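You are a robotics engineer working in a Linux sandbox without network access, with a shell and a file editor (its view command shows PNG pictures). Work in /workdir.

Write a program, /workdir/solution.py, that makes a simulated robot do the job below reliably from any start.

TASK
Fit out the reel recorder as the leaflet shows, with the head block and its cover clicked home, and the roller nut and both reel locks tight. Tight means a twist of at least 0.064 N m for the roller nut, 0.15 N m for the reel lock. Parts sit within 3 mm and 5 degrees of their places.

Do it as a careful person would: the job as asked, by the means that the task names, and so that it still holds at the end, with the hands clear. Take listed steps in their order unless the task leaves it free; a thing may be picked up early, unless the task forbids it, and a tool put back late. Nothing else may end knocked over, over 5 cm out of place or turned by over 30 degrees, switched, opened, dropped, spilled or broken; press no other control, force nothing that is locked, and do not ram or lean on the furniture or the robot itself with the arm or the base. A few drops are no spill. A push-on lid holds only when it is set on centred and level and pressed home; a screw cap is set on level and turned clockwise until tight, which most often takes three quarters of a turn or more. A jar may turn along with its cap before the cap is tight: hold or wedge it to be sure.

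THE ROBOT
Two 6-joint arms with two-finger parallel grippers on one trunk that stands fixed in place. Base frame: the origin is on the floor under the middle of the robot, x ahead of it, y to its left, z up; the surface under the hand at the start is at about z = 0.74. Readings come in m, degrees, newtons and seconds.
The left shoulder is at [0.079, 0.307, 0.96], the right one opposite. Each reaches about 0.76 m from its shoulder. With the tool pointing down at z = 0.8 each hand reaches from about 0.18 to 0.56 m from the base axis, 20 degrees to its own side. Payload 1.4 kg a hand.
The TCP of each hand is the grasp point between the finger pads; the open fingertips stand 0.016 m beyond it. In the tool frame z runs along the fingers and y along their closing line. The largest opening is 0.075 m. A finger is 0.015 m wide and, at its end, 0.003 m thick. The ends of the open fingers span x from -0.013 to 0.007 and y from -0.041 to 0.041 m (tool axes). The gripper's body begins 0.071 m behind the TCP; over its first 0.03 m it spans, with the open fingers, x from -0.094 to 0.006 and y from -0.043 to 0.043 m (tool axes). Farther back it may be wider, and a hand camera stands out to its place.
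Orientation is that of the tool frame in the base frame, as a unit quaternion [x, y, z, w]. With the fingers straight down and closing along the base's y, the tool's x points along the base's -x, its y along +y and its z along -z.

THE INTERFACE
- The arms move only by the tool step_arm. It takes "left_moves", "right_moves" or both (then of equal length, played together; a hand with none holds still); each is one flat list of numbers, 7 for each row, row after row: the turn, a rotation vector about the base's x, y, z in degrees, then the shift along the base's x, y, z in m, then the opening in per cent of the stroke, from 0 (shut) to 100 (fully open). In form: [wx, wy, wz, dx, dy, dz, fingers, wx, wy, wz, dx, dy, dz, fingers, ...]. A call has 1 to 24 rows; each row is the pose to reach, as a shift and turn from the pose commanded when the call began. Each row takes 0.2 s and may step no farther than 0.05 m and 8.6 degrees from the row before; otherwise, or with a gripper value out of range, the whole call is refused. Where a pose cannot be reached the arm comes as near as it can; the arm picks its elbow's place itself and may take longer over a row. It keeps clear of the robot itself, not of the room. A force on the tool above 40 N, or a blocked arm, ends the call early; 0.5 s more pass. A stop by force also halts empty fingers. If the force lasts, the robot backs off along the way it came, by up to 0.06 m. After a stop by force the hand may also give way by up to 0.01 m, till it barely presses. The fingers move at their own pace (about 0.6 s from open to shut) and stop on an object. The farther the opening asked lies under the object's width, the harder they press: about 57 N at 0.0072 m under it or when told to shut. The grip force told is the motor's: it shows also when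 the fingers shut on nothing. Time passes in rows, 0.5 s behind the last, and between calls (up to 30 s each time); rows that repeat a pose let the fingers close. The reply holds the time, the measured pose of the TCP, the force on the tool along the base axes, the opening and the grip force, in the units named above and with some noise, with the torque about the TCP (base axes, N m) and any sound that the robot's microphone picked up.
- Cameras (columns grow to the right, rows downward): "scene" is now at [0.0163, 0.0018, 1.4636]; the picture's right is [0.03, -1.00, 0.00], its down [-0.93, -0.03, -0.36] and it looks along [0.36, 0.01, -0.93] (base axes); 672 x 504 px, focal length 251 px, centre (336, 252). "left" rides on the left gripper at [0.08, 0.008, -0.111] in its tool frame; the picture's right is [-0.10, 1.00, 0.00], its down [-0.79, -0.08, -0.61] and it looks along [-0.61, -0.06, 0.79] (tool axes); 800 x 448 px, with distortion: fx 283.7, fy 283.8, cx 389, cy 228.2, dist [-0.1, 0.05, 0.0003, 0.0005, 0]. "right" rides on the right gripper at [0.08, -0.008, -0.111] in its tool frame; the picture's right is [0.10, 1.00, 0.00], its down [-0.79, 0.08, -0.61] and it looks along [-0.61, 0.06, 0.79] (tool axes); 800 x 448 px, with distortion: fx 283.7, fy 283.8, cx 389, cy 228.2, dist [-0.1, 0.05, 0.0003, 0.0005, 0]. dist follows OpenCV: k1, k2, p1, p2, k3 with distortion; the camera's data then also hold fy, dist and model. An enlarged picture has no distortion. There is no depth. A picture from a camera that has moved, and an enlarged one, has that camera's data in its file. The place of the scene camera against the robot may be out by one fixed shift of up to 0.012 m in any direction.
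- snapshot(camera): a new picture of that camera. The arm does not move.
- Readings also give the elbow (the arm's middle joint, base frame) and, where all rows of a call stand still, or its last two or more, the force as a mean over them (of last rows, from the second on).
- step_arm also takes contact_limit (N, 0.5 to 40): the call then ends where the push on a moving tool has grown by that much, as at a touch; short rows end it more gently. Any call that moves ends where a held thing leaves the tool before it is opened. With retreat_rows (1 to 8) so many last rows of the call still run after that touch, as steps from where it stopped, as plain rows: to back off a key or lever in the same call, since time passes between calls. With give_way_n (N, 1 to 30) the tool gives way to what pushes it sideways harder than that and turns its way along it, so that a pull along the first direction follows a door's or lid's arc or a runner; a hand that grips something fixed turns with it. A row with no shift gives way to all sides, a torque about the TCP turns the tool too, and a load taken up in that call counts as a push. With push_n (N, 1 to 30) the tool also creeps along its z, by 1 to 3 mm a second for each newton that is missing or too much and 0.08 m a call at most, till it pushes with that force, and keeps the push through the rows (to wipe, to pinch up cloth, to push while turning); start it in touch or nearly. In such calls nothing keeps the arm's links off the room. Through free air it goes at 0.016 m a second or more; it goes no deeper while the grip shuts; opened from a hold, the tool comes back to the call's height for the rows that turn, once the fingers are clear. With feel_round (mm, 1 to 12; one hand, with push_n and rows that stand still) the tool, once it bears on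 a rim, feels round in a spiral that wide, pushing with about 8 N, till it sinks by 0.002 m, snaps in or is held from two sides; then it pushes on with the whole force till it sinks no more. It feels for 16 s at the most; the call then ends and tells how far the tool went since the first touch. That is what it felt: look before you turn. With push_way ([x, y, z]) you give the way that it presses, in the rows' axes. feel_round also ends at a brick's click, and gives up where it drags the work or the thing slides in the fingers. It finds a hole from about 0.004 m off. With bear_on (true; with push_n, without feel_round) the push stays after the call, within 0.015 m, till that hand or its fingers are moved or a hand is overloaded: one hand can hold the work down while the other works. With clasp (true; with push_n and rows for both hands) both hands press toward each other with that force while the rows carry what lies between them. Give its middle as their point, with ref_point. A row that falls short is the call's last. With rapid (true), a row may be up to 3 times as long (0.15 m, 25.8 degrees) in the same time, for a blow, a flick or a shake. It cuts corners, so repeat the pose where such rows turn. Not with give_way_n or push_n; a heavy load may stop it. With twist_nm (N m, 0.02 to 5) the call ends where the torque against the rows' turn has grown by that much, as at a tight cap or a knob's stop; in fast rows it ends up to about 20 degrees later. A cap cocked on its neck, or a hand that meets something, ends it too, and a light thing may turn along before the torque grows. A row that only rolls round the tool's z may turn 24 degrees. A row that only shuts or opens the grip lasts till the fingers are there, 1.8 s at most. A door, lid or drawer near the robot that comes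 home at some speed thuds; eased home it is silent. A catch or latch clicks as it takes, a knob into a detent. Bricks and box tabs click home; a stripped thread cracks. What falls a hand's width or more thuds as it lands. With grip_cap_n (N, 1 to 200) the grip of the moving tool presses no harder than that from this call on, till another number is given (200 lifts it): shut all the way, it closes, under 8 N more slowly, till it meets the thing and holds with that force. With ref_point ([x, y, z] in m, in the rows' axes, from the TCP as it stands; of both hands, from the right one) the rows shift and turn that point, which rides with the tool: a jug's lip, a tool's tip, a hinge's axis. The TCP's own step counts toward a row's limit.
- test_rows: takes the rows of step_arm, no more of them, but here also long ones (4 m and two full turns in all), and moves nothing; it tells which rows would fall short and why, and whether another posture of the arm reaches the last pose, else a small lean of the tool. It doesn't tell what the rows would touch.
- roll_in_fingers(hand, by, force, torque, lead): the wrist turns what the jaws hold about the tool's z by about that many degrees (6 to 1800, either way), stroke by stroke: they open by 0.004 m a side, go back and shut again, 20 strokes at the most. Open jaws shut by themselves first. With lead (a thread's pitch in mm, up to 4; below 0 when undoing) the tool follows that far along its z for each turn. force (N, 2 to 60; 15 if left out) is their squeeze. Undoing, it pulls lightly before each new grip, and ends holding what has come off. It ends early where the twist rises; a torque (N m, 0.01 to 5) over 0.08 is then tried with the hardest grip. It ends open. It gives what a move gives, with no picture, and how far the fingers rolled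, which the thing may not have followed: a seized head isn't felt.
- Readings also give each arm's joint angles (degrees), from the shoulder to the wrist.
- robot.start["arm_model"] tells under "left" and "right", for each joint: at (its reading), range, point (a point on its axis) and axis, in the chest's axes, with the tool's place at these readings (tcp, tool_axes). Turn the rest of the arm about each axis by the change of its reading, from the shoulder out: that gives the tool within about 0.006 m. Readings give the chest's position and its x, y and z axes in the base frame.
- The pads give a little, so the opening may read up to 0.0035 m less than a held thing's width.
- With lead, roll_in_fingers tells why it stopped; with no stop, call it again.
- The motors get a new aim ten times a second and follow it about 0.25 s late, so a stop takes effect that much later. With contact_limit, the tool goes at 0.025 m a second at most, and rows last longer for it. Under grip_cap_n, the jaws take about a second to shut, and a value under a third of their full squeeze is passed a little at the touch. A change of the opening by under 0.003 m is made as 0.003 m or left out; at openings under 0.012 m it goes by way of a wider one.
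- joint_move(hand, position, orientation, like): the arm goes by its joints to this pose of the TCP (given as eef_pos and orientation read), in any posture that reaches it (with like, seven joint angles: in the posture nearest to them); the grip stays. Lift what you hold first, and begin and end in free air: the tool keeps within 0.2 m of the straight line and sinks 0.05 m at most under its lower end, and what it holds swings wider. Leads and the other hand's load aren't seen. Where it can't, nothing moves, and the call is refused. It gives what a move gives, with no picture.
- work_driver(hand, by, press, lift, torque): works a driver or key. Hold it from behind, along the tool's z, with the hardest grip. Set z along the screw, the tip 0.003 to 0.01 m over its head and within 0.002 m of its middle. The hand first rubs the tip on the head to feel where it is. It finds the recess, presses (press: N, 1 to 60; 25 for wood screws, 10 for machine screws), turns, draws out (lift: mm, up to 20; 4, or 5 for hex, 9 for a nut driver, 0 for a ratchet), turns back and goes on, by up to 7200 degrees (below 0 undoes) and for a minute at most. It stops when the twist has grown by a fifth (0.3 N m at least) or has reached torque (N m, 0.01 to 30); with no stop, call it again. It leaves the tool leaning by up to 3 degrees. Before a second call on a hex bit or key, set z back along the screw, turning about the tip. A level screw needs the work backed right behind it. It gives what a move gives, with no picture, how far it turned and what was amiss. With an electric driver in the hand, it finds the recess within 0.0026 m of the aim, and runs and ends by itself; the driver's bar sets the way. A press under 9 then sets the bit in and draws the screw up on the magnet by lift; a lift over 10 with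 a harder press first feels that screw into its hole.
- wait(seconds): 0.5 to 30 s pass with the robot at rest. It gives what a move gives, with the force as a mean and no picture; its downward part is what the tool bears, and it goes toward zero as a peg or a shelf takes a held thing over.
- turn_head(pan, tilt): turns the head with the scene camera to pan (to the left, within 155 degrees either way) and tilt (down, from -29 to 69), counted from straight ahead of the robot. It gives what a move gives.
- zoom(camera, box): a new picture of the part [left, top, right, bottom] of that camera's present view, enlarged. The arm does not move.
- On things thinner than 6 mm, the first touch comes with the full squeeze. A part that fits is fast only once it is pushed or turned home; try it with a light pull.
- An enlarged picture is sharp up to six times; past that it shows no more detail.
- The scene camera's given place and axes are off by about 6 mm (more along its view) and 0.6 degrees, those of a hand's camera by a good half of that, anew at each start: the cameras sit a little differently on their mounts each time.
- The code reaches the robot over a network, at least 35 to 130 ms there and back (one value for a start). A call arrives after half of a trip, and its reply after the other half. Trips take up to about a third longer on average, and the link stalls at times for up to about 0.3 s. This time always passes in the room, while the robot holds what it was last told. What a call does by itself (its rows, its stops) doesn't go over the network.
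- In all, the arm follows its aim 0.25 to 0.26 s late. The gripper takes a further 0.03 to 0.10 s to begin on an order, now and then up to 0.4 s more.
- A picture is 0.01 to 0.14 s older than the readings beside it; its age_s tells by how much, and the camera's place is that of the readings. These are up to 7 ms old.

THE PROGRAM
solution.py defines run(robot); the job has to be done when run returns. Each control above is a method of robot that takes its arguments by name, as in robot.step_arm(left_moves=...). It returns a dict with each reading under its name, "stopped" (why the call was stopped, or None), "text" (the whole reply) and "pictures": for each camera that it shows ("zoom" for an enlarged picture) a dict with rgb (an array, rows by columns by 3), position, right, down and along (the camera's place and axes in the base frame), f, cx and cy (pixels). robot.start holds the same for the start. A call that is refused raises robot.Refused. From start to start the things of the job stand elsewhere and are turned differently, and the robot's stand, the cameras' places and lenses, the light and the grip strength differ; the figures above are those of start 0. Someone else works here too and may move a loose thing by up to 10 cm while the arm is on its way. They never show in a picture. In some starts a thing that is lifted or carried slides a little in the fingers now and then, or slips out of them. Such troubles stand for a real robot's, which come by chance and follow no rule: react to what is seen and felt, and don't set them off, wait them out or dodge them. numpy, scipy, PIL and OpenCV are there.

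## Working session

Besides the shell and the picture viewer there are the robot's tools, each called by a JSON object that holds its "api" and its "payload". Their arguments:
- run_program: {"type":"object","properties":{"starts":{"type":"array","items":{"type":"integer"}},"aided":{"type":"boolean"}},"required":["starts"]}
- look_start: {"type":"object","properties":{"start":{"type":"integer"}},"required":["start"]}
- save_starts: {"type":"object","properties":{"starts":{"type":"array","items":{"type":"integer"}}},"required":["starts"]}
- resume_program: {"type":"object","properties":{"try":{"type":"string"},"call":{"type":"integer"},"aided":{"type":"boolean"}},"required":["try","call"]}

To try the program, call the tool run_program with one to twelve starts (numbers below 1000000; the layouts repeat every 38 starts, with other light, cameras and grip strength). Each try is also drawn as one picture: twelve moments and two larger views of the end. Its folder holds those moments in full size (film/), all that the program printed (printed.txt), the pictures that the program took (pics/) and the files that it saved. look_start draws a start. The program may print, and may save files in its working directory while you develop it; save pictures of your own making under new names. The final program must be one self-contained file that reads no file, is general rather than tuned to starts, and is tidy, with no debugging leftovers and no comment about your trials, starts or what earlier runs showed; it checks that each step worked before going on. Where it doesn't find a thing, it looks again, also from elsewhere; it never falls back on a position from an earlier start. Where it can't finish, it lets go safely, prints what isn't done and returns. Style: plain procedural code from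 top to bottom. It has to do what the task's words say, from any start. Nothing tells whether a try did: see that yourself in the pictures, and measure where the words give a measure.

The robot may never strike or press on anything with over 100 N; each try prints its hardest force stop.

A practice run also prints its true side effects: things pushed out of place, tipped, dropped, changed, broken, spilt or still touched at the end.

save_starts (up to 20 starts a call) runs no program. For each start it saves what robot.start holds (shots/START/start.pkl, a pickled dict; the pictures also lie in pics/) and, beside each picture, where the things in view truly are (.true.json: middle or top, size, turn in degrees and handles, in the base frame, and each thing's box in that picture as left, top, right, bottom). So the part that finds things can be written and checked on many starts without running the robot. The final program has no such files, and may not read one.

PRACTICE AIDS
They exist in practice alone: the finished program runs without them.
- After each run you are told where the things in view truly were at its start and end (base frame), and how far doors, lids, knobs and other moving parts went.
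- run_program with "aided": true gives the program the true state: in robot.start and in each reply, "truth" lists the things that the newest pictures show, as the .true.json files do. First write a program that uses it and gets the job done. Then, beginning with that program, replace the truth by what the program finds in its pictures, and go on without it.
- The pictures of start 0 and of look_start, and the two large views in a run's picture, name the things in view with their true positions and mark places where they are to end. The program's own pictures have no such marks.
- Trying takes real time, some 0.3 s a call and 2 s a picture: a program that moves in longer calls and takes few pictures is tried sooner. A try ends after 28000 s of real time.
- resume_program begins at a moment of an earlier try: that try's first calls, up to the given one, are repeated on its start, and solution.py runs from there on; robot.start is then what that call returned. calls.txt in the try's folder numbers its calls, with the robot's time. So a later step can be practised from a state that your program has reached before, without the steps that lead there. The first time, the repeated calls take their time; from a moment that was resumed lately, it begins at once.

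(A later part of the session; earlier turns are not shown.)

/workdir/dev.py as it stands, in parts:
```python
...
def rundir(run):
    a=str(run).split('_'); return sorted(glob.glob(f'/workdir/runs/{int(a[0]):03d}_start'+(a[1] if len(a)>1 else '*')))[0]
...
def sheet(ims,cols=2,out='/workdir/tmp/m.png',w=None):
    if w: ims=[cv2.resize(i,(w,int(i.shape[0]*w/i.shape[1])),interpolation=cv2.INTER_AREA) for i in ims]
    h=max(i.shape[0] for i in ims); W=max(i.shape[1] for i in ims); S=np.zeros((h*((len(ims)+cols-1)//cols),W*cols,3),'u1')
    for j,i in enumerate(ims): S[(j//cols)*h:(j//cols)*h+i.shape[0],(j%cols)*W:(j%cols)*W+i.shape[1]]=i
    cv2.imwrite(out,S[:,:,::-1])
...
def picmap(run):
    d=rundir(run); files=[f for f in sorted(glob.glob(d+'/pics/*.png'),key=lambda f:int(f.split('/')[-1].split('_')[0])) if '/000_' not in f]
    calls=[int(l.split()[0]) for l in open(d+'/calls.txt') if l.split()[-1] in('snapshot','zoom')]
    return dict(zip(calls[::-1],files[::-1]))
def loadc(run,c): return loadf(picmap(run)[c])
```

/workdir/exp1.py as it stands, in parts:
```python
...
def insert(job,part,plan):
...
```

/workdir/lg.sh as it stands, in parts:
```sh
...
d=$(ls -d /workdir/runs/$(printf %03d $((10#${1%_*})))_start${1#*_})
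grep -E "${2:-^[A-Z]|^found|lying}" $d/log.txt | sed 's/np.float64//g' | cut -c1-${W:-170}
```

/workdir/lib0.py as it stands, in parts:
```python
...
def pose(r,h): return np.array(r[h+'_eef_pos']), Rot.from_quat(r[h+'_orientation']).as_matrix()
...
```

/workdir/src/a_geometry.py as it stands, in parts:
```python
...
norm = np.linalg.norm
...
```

```bash
cd /workdir && sed -n '/^PLAN/,$p' runs/013_start49/log.txt | sed 's/np.float64//g' | head -75 | cut -c1-250
```

```text
PLAN guide roller right 6 2.2 False call 45
travel right 0 0 0.005 [-2.19 54.04 51.32 71.56 -2.1  -1.88]
[46 t83 r send20] p [ 519.46 -295.66  807.96] lag [ 0.22  1.02 -0.63 -0.78  0.64  0.39] F [-10.9, -0.4, 0.4] op 40.0  
  pic 23 (call 48) snapshot {'camera': 'right'}
  pic 24 (call 49) zoom {'camera': 'right', 'box': [259, 84, 533, 237]}
  lying guide roller [(0.67)] 150 match 0.55 [ 0.3   2.22 -5.15  0.03  0.05  0.  ] z 0.7349
[50 t86 r send5] p [ 517.53 -297.2   771.92] lag [-0.07  1.17  0.78 -0.69  0.09  0.81] F [0.4, -0.4, 1.8] op 40.0  
  settle 0 [-0.16  1.78  0.48 -0.06 -0.06 -0.03]
  pic 25 (call 51) snapshot {'camera': 'right'}
  pic 26 (call 52) zoom {'camera': 'right', 'box': [308, 138, 482, 235]}
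  lying guide roller [(0.59)] 285 match 0.27 [-1.08 -1.65 -0.93  0.29 -0.21 -0.  ] z 0.7339
[53 t88 r send6] p [ 517.   -295.57  759.32] lag [ 0.14  2.18  0.5  -1.63  0.48  0.56] F [0.4, -0.5, 5.8] op 40.0  
  settle 0 [ 2.08 -0.86 -6.35  0.13 -0.29 -0.16]
[54 t90 r send5] p [ 517.21 -296.09  759.21] lag [ 0.1   2.06 -0.06 -1.74  0.21 -1.13] F [-3.6, 1.2, 6.2] op 40.0  
  settle 1 [ 1.88 -0.42 -6.24 -0.04 -0.29 -0.49]
[55 t92 r send5] p [ 517.3  -296.08  759.22] lag [-0.    2.06 -0.05 -1.88  0.   -1.03] F [-5.7, 1.2, 6.0] op 40.0  
  settle 2 [ 1.8  -0.43 -6.25 -0.04 -0.32 -0.49]
[56 t94 r send5] p [ 517.21 -296.38  759.32] lag [ 0.02  2.28 -0.16 -1.66 -0.01 -1.08] F [-6.9, 0.4, 5.9] op 40.0  
  settle 3 [ 1.9  -0.13 -6.34 -0.02 -0.33 -0.58]
[57 t95 r send5] p [ 517.2  -296.47  759.33] lag [ 0.    2.38 -0.07 -1.9  -0.04 -0.73] F [-7.9, 0.7, 6.5] op 40.0  
  settle 4 [ 1.92 -0.02 -6.35  0.01 -0.37 -0.54]
[58 t97 r send5] p [ 517.11 -296.31  759.28] lag [-0.04  2.54 -0.1  -1.74 -0.06 -0.08] F [-4.0, -0.1, 7.2] op 40.0  
  settle 5 [ 2.02 -0.17 -6.31  0.06 -0.42 -0.49]
[59 t98 r send5] p [ 517.18 -296.06  759.16] lag [-0.04  2.55  0.13 -1.93 -0.02 -0.69] F [-10.5, 1.5, 6.8] op 40.0  
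  settle 6 [ 1.99 -0.4  -6.17  0.09 -0.54 -0.56]
[60 t100 r send5] p [ 517.19 -296.18  759.29] lag [ 0.01  2.12 -0.16 -1.68  0.02 -1.04] F [-4.2, 0.4, 6.2] op 40.0  
  settle 7 [ 1.97 -0.3  -6.31  0.07 -0.53 -0.65]
[61 t102 r send5] p [ 517.19 -296.58  759.29] lag [ 0.04  2.27 -0.15 -1.84 -0.   -0.78] F [-3.3, 0.7, 6.3] op 40.0  
  settle 8 [ 1.97  0.11 -6.31  0.09 -0.53 -0.69]
[62 t104 r send6] p [ 517.58 -298.41  759.62] lag [ 0.08  0.07 -0.06  0.11 -0.37  0.2 ] F [3.3, 0.6, 0.8] op 22.0 {'grip_cap_n': 30} 
[62 t104 r gripped0] p [ 517.58 -298.41  759.62] lag [ 0.08  0.07 -0.06  0.11 -0.37  0.2 ] F [3.3, 0.6, 0.8] op 22.0  
[63 t105 r send5] p [ 514.86 -297.54  782.01] lag [-0.15 -1.42 -1.93  1.19 -0.12 -0.07] F [-1.2, -0.3, -4.2] op 22.0  
  pic 27 (call 65) snapshot {'camera': 'right'}
  pic 28 (call 66) zoom {'camera': 'right', 'box': [306, 154, 477, 250]}
  held 0.74 228 [ 0.61  0.2   0.79  4.02  0.41 -0.  ]
travel right 0 0 0.0 [57.9  44.58 51.15 77.22 -3.22 -6.04]
[67 t111 r send18] p [283.01  98.24 881.71] lag [ 0.26 -2.03 -0.36  0.3  -0.35 -0.47] F [1.1, 1.0, -3.2] op 22.0  
  pic 29 (call 69) snapshot {'camera': 'right'}
  pic 30 (call 70) zoom {'camera': 'right', 'box': [308, 155, 478, 251]}
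  held 0.73 227 [-0.05  0.21  0.23  0.1   0.1  -0.  ]
  deck 0.95 344 [-0.87  1.7   3.12 -0.16  0.05  0.15] [0.15 0.18 0.3  0.18 0.13 0.07]
[71 t114 r send5] p [284.09  98.97 865.94] lag [ 0.33  1.17  0.64 -0.79  0.48  0.55] F [1.0, -0.4, 2.5] op 22.0  
  pic 31 (call 73) snapshot {'camera': 'right'}
  pic 32 (call 74) zoom {'camera': 'right', 'box': [307, 155, 478, 251]}
  held 0.73 228 [ 0.01  0.02  0.03 -0.01  0.06 -0.  ]
  deck 0.96 340 [-0.23  0.53  1.45 -0.1  -0.18  0.05] [0.15 0.17 0.26 0.18 0.12 0.06]
  settle 0 [ 1.37  2.36 -2.71  0.43 -0.11 -0.01]
[75 t118 r send5] p [284.53 100.   862.61] lag [ 0.06  1.02  0.11 -0.85  0.17  0.05] F [-1.4, -3.2, 0.9] op 22.0  
  settle 1 [ 0.1   0.05  0.52  0.34 -0.23 -0.02]
[76 t119 r send5] p [284.35  99.08 859.4 ] lag [ 0.07  1.41 -0.17 -0.02  0.09 -0.03] F [-2.0, -1.9, 1.4] op 22.0  
[77 t121 r send7] p [283.65  97.24 853.06] lag [-0.    1.56  0.3  -0.09 -0.01 -0.02] F [-0.8, -1.3, 3.5] op 22.0  
  feel -1 out -2.8 across -0.5 h -6.2 drag 1.0
[78 t124 r send7] p [283.    97.67 852.87] lag [ 0.28  0.32  1.97 -2.89  0.65  0.51] F [4.3, 5.6, 6.4] op 22.0  
[79 t125 r send5] p [282.95  96.47 851.76] lag [-0.    5.08  2.63 -2.07 -0.05  0.06] F [1.3, -0.1, 16.2] op 22.0  
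  press 8 [-0.1   3.17 12.66  0.18  0.07  0.07] False
[80 t127 r send5] p [276.93  87.02 828.66] lag [ 0.04  4.6   2.38 -1.86  0.27  0.01] F [-0.4, -1.1, 15.9] op 21.6  
  press 14 [  1.59  15.73 -10.74   3.64  -0.48   0.05] False
[81 t128 r send5] p [277.2   88.85 830.27] lag [ 0.   -0.93 -0.51 -1.82  0.36 -0.04] F [0.4, 0.1, 0.5] op 21.6  
  pic 33 (call 83) snapshot {'camera': 'right'}
  pic 34 (call 84) zoom {'camera': 'right', 'box': [308, 155, 478, 251]}
  held 0.77 216 [ -0.32  -1.53   6.61 -23.34   0.09  -0.22]
  deck 0.9 222 [-0.58  1.55  2.73  0.32 -0.19  0.05] [0.34 0.26 0.27 0.28 0.14 0.09]
ENTRY guide roller 0 True True [  1.32  11.29  -3.25 -20.1   -0.19  -0.27] over top -23.3
[85 t134 r send15] p [276.02  97.48 828.96] lag [ 0.03  0.73 -1.51 -7.28  1.76  0.35] F [1.1, 0.8, 2.8] op 21.6  
  pic 35 (call 87) snapshot {'camera': 'right'}
  deck 0.98 221 [ 0.84  3.56  2.02 -0.21 -0.29  0.06] [0.23 0.1  0.39 0.25 0.11 0.06]
  settle 0 [ 6.9   2.37 22.98 -6.21  2.31  0.03]
[88 t138 r send7] p [278.2  101.02 830.99] lag [  0.1    6.29 -15.86  -5.67   2.13  -1.14] F [0.9, 2.8, 2.8] op 21.6  
  settle 1 [ 5.45  0.57 22.65 -6.86  2.4  -0.16]
[89 t140 r send7] p [278.7  100.83 830.99] lag [  0.06   6.44 -16.12  -5.65   1.99  -0.1 ] F [1.8, 2.9, 3.1] op 21.6  
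  settle 2 [ 4.94  0.76 22.65 -6.85  2.46 -0.01]
[90 t142 r send7] p [278.74 100.82 830.96] lag [ -0.03   7.45 -17.98  -4.67   1.89  -0.08] F [2.5, 4.4, 4.0] op 21.6  
  settle 3 [ 4.85  0.74 22.68 -6.89  2.62  0.02]
[91 t144 r send7] p [278.09 100.96 830.71] lag [ -0.08  10.73 -24.55  -1.8    1.81  -0.1 ] F [-1.3, -3.2, 2.2] op 21.6  
  settle 4 [ 5.41  0.45 22.94 -7.26  2.85  0.04]
```

```bash
cd /workdir && cat > mp.py <<'E'
"""mp.py RUN COLS W call...  -> pictures of those calls"""
import sys; from dev import *
d=rundir(sys.argv[1]); m=picmap(sys.argv[1]); cs=[]
for a in sys.argv[4:]:
    if '-' in a: lo,hi=map(int,a.split('-')); cs+=[c for c in sorted(m) if lo<=c<=hi]
    else: cs.append(int(a))
ims=[]
for c in cs:
    im=cv2.imread(m[c])[:,:,::-1].copy(); cv2.putText(im,str(c),(5,25),0,0.9,(255,0,255),2); ims.append(im)
sheet(ims,int(sys.argv[2]),w=int(sys.argv[3])); print(cs)
E
python3 mp.py 13_51 2 700 45-50; cp tmp/m.png tmp/a.png; python3 mp.py 13_54 2 700 96-106;  cp tmp/m.png tmp/b.png; python3 mp.py 13_49 3 600 46-85
```

```text
[47, 48, 50]
[99, 100, 105, 106]
[48, 49, 51, 52, 65, 66, 69, 70, 73, 74, 83, 84]
```

View /workdir/tmp/a.png

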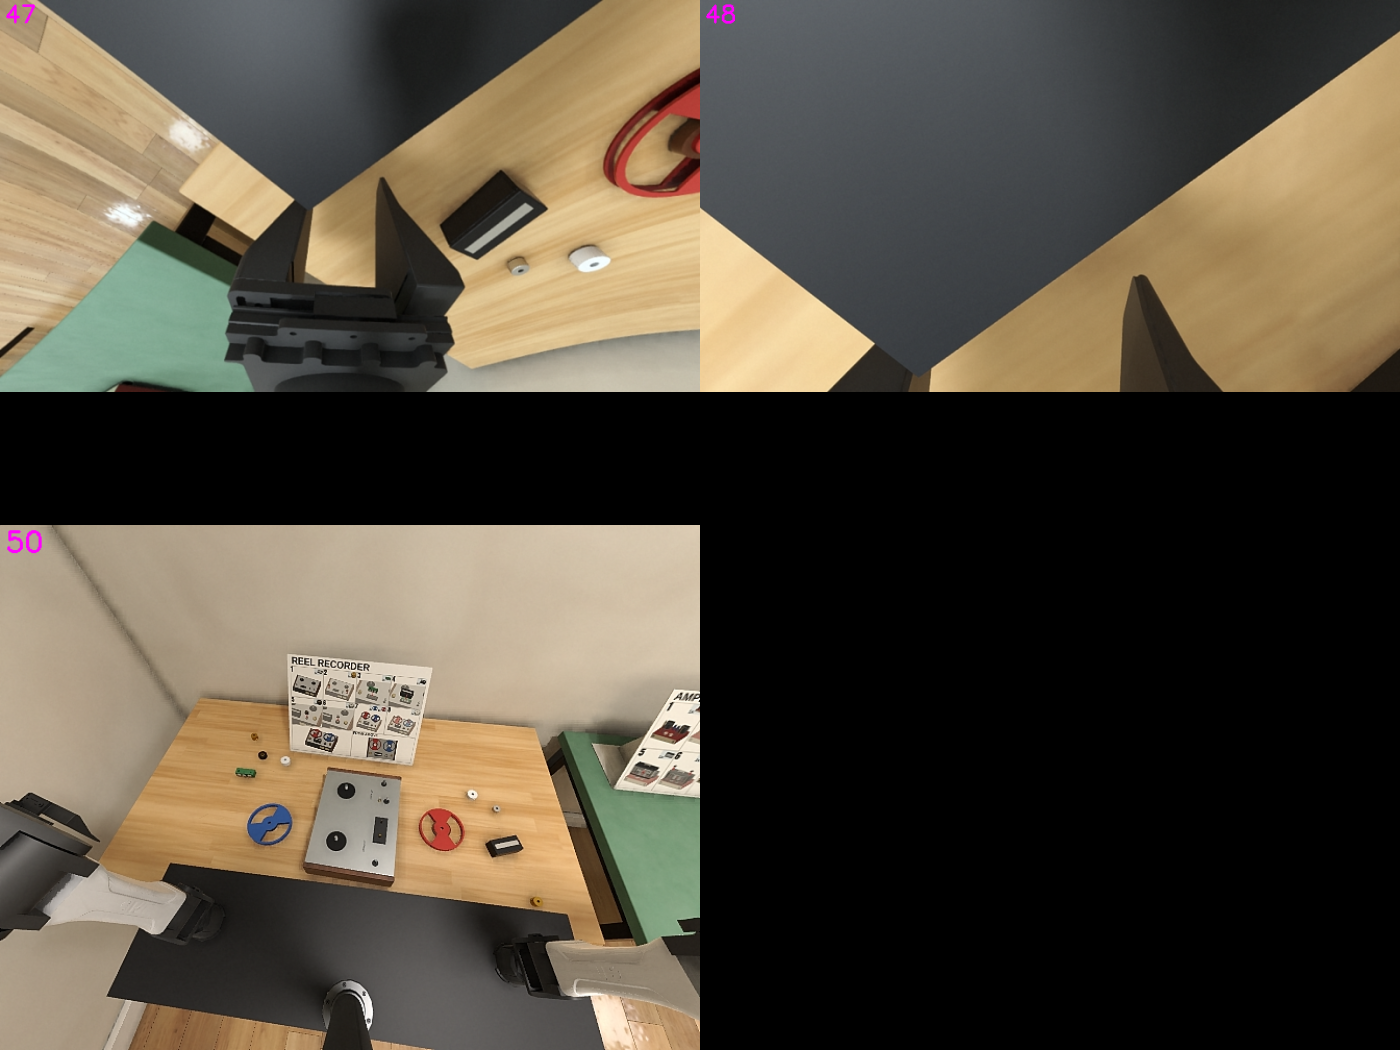

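View /workdir/tmp/m.png

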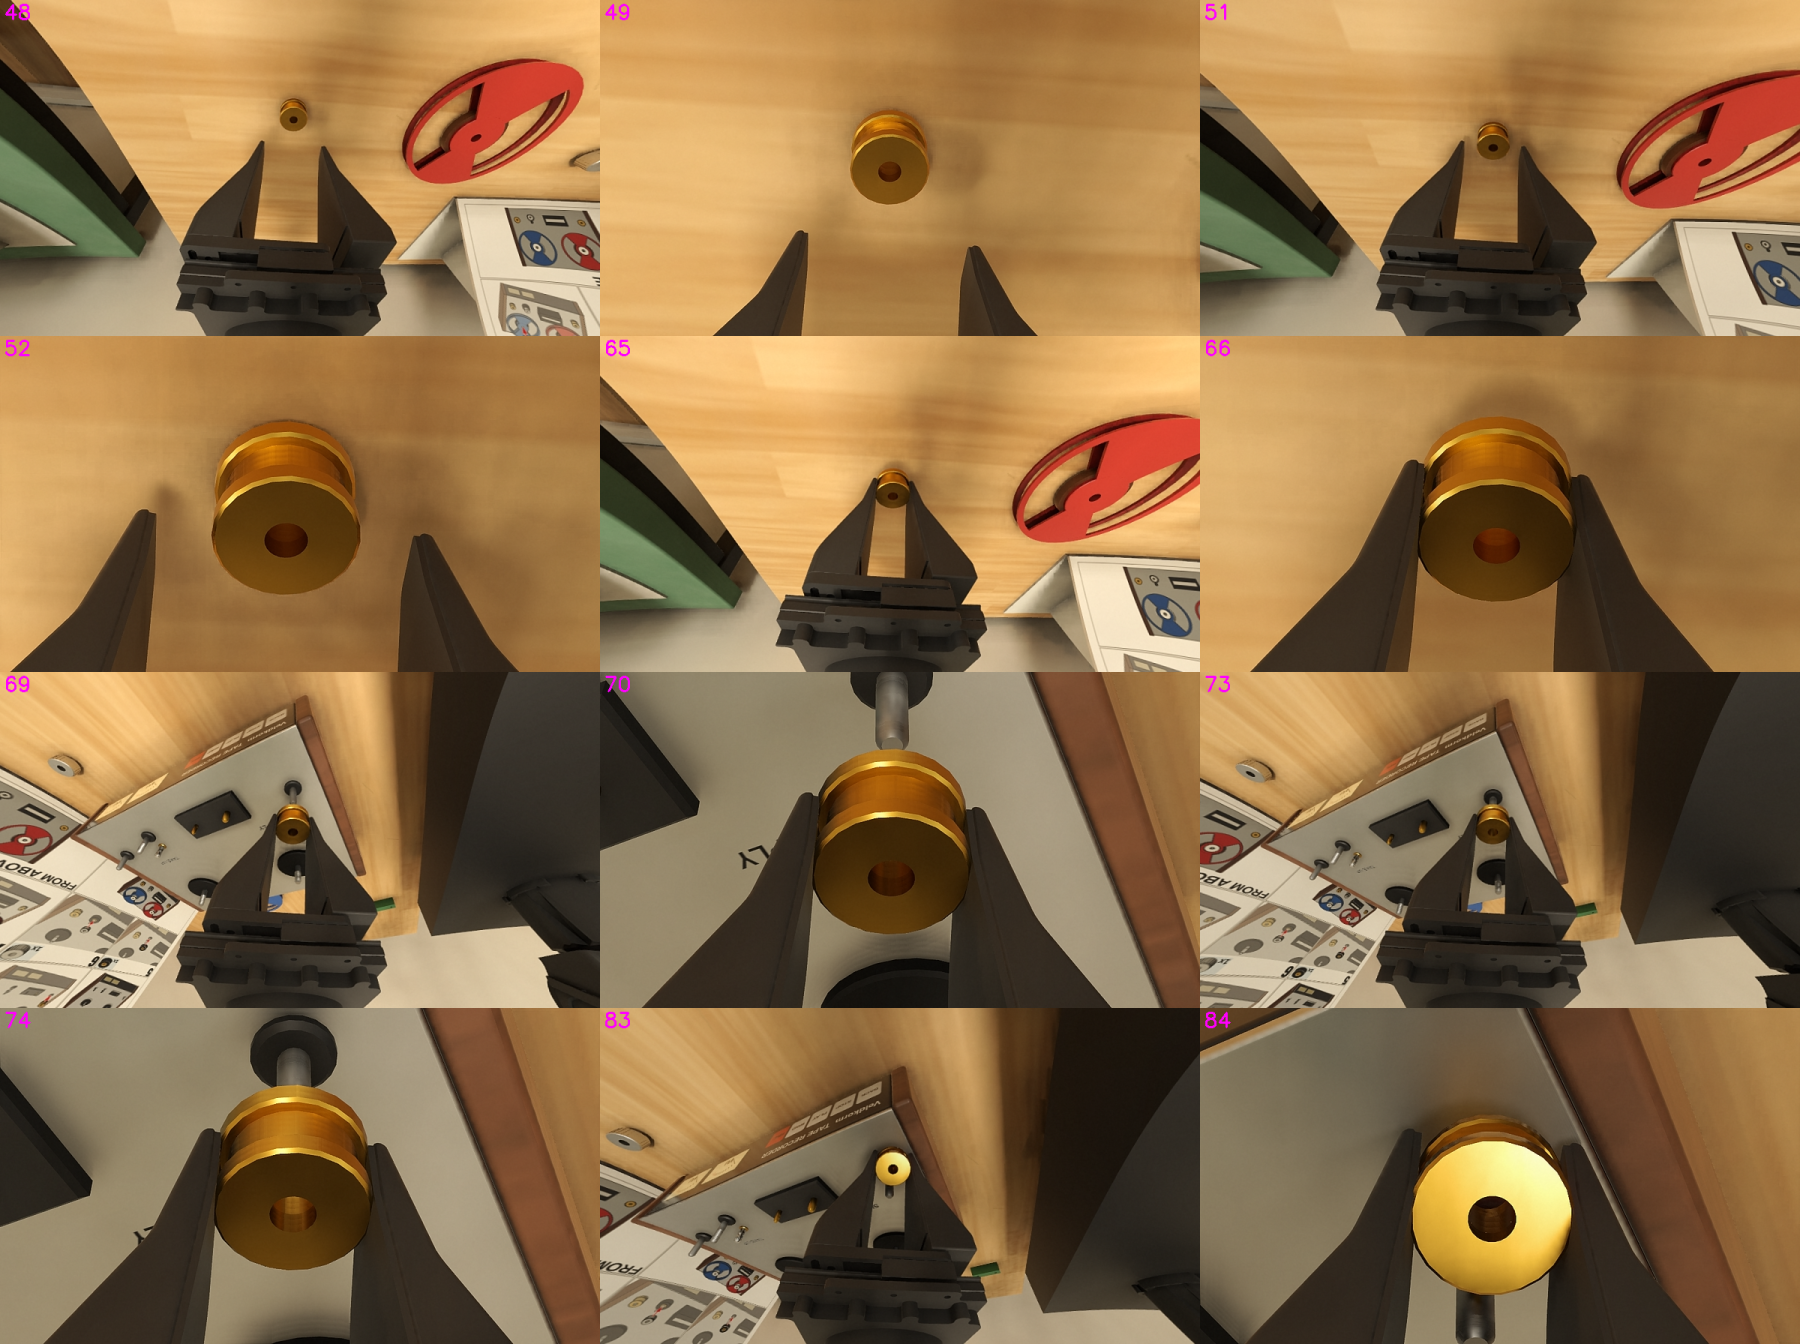

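```bash
cd /workdir && grep -n -B6 "^FITTED" runs/013_start54/log.txt runs/013_start40/log.txt | grep "pic\|FITTED" | cut -c1-170; cat tmp/ov.py; sed -n '/^PLAN/,$p' runs/013_start40/log.txt | sed 's/np.float64//g' | grep -E "feel|ENTRY|held|settle|deck" | head -60 | cut -c1-150
```

```text
runs/013_start54/log.txt-147-  pic 38 (call 94) snapshot {'camera': 'left'}
runs/013_start54/log.txt-149-  pic 39 (call 95) zoom {'camera': 'left', 'box': [299, 126, 480, 227]}
runs/013_start54/log.txt:150:FITTED guide roller 0.87 235 [-0.28  0.49  0.07 -0.61 -0.19  0.  ] False
runs/013_start40/log.txt-215-  pic 44 (call 130) snapshot {'camera': 'left'}
runs/013_start40/log.txt-217-  pic 45 (call 131) zoom {'camera': 'left', 'box': [288, 127, 477, 233]}
runs/013_start40/log.txt:218:FITTED guide roller 0.91 233 [-0.03  0.33  0.63  0.16  0.31  0.  ] False
runs/013_start40/log.txt-273-  pic 58 (call 168) snapshot {'camera': 'right'}
runs/013_start40/log.txt-275-  pic 59 (call 169) zoom {'camera': 'right', 'box': [301, 124, 484, 227]}
runs/013_start40/log.txt:276:FITTED guide roller 0.92 232 [ 0.13  0.5  -0.8   0.45  0.94 -0.  ] False
runs/013_start40/log.txt-334-  pic 72 (call 208) snapshot {'camera': 'left'}
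runs/013_start40/log.txt-336-  pic 73 (call 209) zoom {'camera': 'left', 'box': [268, 109, 491, 233]}
runs/013_start40/log.txt:337:FITTED head block 0.98 520 [-0.35 -0.43  1.29 -0.15 -0.03 -0.08] True
import sys,os; sys.path.insert(0,'/workdir')
from dev import *
REC={'10':(0.389,0.096,176),'16':(0.35,0.022,-85),'8':(0.32,0.021,-82),'13':(0.35,0.034,-0.5)}
def deck_in(run,call,hide):
    v=loadc(run,call); x,y,a=REC[run.split('_')[1]]; g=inv(v.pose)@upright(x,y,0.81,a*DEG)
    shape=list(DECK)+hide
    mount=frame(np.array([[-0.10,1,0],[-0.79,-0.08,-0.61],[-0.61,-0.06,0.79]]).T,[0.08,0.008,-0.111])
    best=None
    for dz in (0,0.008,-0.008):
      for s in scan(v,shape,g@shift(0,0,dz),0.03,0.003,np.arange(-6,7,2)*DEG):
        f=refine([v],shape,s,[0.02]*3+[0.06]*3,(),(10,8,6,4,2.5,1.5,1))
        if best is None or f.share>best.share: best=f
    return v,best
def show(run,call,name,seat,hide=()):
    k=KINDS[name]; S=shift(*np.array(seat[:3])*MM)@turn('z',(seat[3] if len(seat)>3 else 0)*DEG)
    h=placed(k.shape,S,True)
    for n,s in hide: h+=placed(KINDS[n].shape,shift(*np.array(s)*MM),True)
    v,f=deck_in(run,call,h); z=loadc(run,call+1)
    P=f.pose@S; im=z.raw.copy(); draw(z,k.shape,P,(),im,(255,0,0),6); draw(z,list(DECK)+h,f.pose,(),im,(0,255,0),6)
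    r=refine([z],k.shape,P,[.003]*3+[.02,.02,.1 if k.period else 1e-4],(),(3,2,1.5,1,.6,.4))
    print(run,call,name,'deck',round(f.share,2),f.count,'part',round(r.share,2),tw(inv(P)@r.pose))
    return im
if __name__=='__main__':
    ims=[show('011_10',68,'pinch roller',(61,-74,4)),show('011_16',68,'pinch roller',(61,-74,4)),
     show('011_10',125,'roller nut',(61,-74,22),[('pinch roller',(61,-74,4))]),show('011_10',512,'reel lock',(77,43,18),[('blue reel',(77,43,6))]),
     show('010_10',282,'head block',(-28,-66,6)),show('011_10',186,'blue reel',(77,43,6,13))]
    sheet(ims,2)
  settle 0 [ 1.31  0.18  0.33  0.15 -0.21  0.13]
  settle 0 [ 1.46 -0.64  0.57  0.03 -0.3  -0.04]
  settle 1 [ 0.02 -0.91 -1.1   0.06  0.09 -1.03]
  held 0.9 212 [-0.21 -0.29  1.04  0.55 -0.09 -0.  ]
  held 0.91 214 [ 0.07  0.11  0.22  0.07  0.13 -0.  ]
  deck 0.96 314 [ 0.41 -2.34 -0.96 -0.29 -0.05 -0.16] [0.14 0.11 0.34 0.26 0.13 0.06]
  held 0.94 213 [ 0.04  0.06  0.09 -0.18 -0.32  0.  ]
  deck 0.98 310 [ 0.13 -1.63 -0.84 -0.15  0.07 -0.17] [0.13 0.1  0.31 0.25 0.12 0.05]
  settle 0 [ 1.66 -0.82 -1.28  0.05  0.18 -0.11]
  settle 1 [-1.16  0.32 -0.27  0.36  0.58 -0.23]
  settle 2 [-0.75 -0.3  -0.68  0.35  0.47 -0.5 ]
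  settle 3 [-1.12  0.08 -0.56  0.46  0.52 -0.92]
  settle 4 [-0.67 -0.08 -0.67  0.39  0.45 -1.25]
  feel -1 out 1.2 across 1.0 h 1.0 drag 1.0
  feel 0 out 0.8 across 4.2 h 1.0 drag 1.0
  feel 1 out 0.9 across -0.6 h 1.1 drag 0.7
  feel 2 out 1.1 across 4.9 h 1.1 drag 1.9
  held 0.89 213 [-0.02  0.02  0.02  0.15  0.08 -0.  ]
  deck 0.97 317 [-1.86  0.6  -0.82  0.01  0.17  0.16] [0.13 0.09 0.29 0.23 0.12 0.05]
ENTRY guide roller 0 False False [ 2.49 -1.34 21.14  0.26 -0.29  1.29] over top 1.1
  deck 0.98 308 [ 0.66 -2.13  0.22 -0.2  -0.02 -0.22] [0.14 0.1  0.31 0.25 0.12 0.06]
  settle 0 [ 0.56 -0.42 -0.83  0.07  0.03 -0.41]
  settle 1 [-0.3  -0.98 -0.46  0.08  0.06 -0.71]
  settle 2 [-0.53 -1.14 -0.43  0.12  0.07 -1.62]
  settle 3 [ 0.05 -0.5  -0.5   0.09  0.03 -2.86]
  feel -1 out -2.2 across -0.1 h -0.7 drag 1.0
  feel 0 out -2.2 across 4.1 h -1.0 drag 1.0
  feel 1 out -1.8 across -1.1 h -0.9 drag 0.7
  feel 2 out -1.7 across 3.9 h -0.9 drag 1.7
  feel 3 out -0.9 across -5.4 h -1.2 drag 1.6
  feel 4 out -0.9 across 0.7 h -0.9 drag 0.8
  feel 5 out -0.3 across -2.8 h -0.8 drag 1.9
  held 0.92 215 [ 0.15  0.75  1.15  0.25 -0.23 -0.  ]
  deck 0.98 306 [ 1.62 -1.62  0.02 -0.16 -0.19 -0.16] [0.13 0.1  0.28 0.23 0.12 0.05]
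ENTRY guide roller 1 False False [-2.44  1.9  21.08  0.97  0.18  2.5 ] over top 1.1
  deck 0.98 305 [-1.05 -0.51  0.35 -0.08  0.1   0.03] [0.14 0.1  0.31 0.24 0.12 0.06]
  settle 0 [-0.19  0.84 -1.92  0.03 -0.25 -0.03]
  settle 1 [-0.44  1.1  -0.78  0.09 -0.36  0.24]
  settle 2 [ 0.14 -0.12 -1.58  0.03 -0.44  0.82]
  feel -1 out -4.3 across 0.3 h -1.0 drag 1.0
  feel 0 out -4.7 across 4.2 h -1.0 drag 1.0
  feel 1 out -4.1 across 0.9 h -0.9 drag 0.7
  feel 2 out -4.0 across 4.9 h -1.2 drag 2.5
  feel 3 out -3.1 across -6.4 h -1.1 drag 1.9
  feel 4 out -2.8 across 0.6 h -1.0 drag 0.8
  feel 5 out -2.5 across -3.2 h -1.1 drag 2.0
  feel 6 out -1.9 across 5.1 h -1.1 drag 2.1
  feel 7 out -1.1 across 0.8 h -1.2 drag 1.4
  feel 8 out -1.1 across 5.6 h -1.1 drag 3.0
  feel 9 out 1.1 across -3.8 h -1.4 drag 2.2
  held 0.93 215 [ 0.1   0.72  1.05  0.1  -0.05 -0.  ]
  deck 0.99 297 [ 2.14 -1.7   0.5  -0.1  -0.3  -0.16] [0.14 0.1  0.36 0.28 0.13 0.05]
ENTRY guide roller 2 False False [-1.27  0.22 20.79  0.7  -1.06 -1.84] over top 0.8
  deck 0.98 303 [-1.05 -0.23  0.24 -0.19 -0.04  0.22] [0.14 0.1  0.33 0.25 0.12 0.06]
  settle 0 [ 3.35 -2.08 -2.52 -0.06 -0.21  0.28]
  settle 1 [-0.15 -0.15  0.61  0.02  0.12  0.42]
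  feel -1 out -0.6 across -0.2 h -3.4 drag 1.0
  feel 0 out -0.8 across 2.1 h -5.2 drag 1.0
  held 0.88 214 [-0.11  0.39  0.7  -0.48  0.91  0.  ]
  deck 0.97 289 [-0.36 -1.07  0.25 -0.2  -0.01 -0.03] [0.15 0.09 0.4  0.29 0.12 0.05]
```

```bash
cd /workdir && cat > tmp/pl.py <<'E'
import sys; sys.path.insert(0,'/workdir')
from dev import *
def ray(v,u):
    if v.dist is not None:
        K=np.array([[v.focal[0],0,v.centre[0]],[0,v.focal[1],v.centre[1]],[0,0,1]]); f=cv2.undistortPoints(np.array([[u]],float),K,np.array(v.dist,float))[0,0]
    else: f=(np.array(u)-v.centre)/v.focal
    d=v.pose[:3,:3]@np.r_[f,1]; return v.pose[:3,3],d/norm(d)
if __name__=='__main__':
    a=loadc('13_51',47); b=loadc('13_51',50)
    o1,d1=ray(a,(312*8/7,208*8/7)); o2,d2=ray(b,(567*.96,389*.96))
    t=np.linalg.lstsq(np.c_[d1,-d2],o2-o1,rcond=None)[0]; print(o1,o1+d1*t[0],o2+d2*t[1]); z=(o2+d2*t[1])[2]
    for u in ((170*.96,338*.96),(107*.96,470*.96)):
        o,d=ray(b,u); print((o+d*(z-o[2])/d[2])*1000)
    ims=[loadc('13_54',95).raw,loadc('13_40',169).raw]
    ims=[cv2.resize(i[60:360,250:550],None,fx=3,fy=3,interpolation=cv2.INTER_CUBIC) for i in ims]
    sheet(ims+[loadc('13_49',69).raw,loadc('13_51',47).raw],2)
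E
python3 tmp/pl.py
```

```text
[ 0.14 -0.39  0.92] [ 0.14 -0.39  0.92] [ 0.14 -0.39  0.92]
[144.27 399.17 922.72]
[-74.77 398.64 922.72]
```

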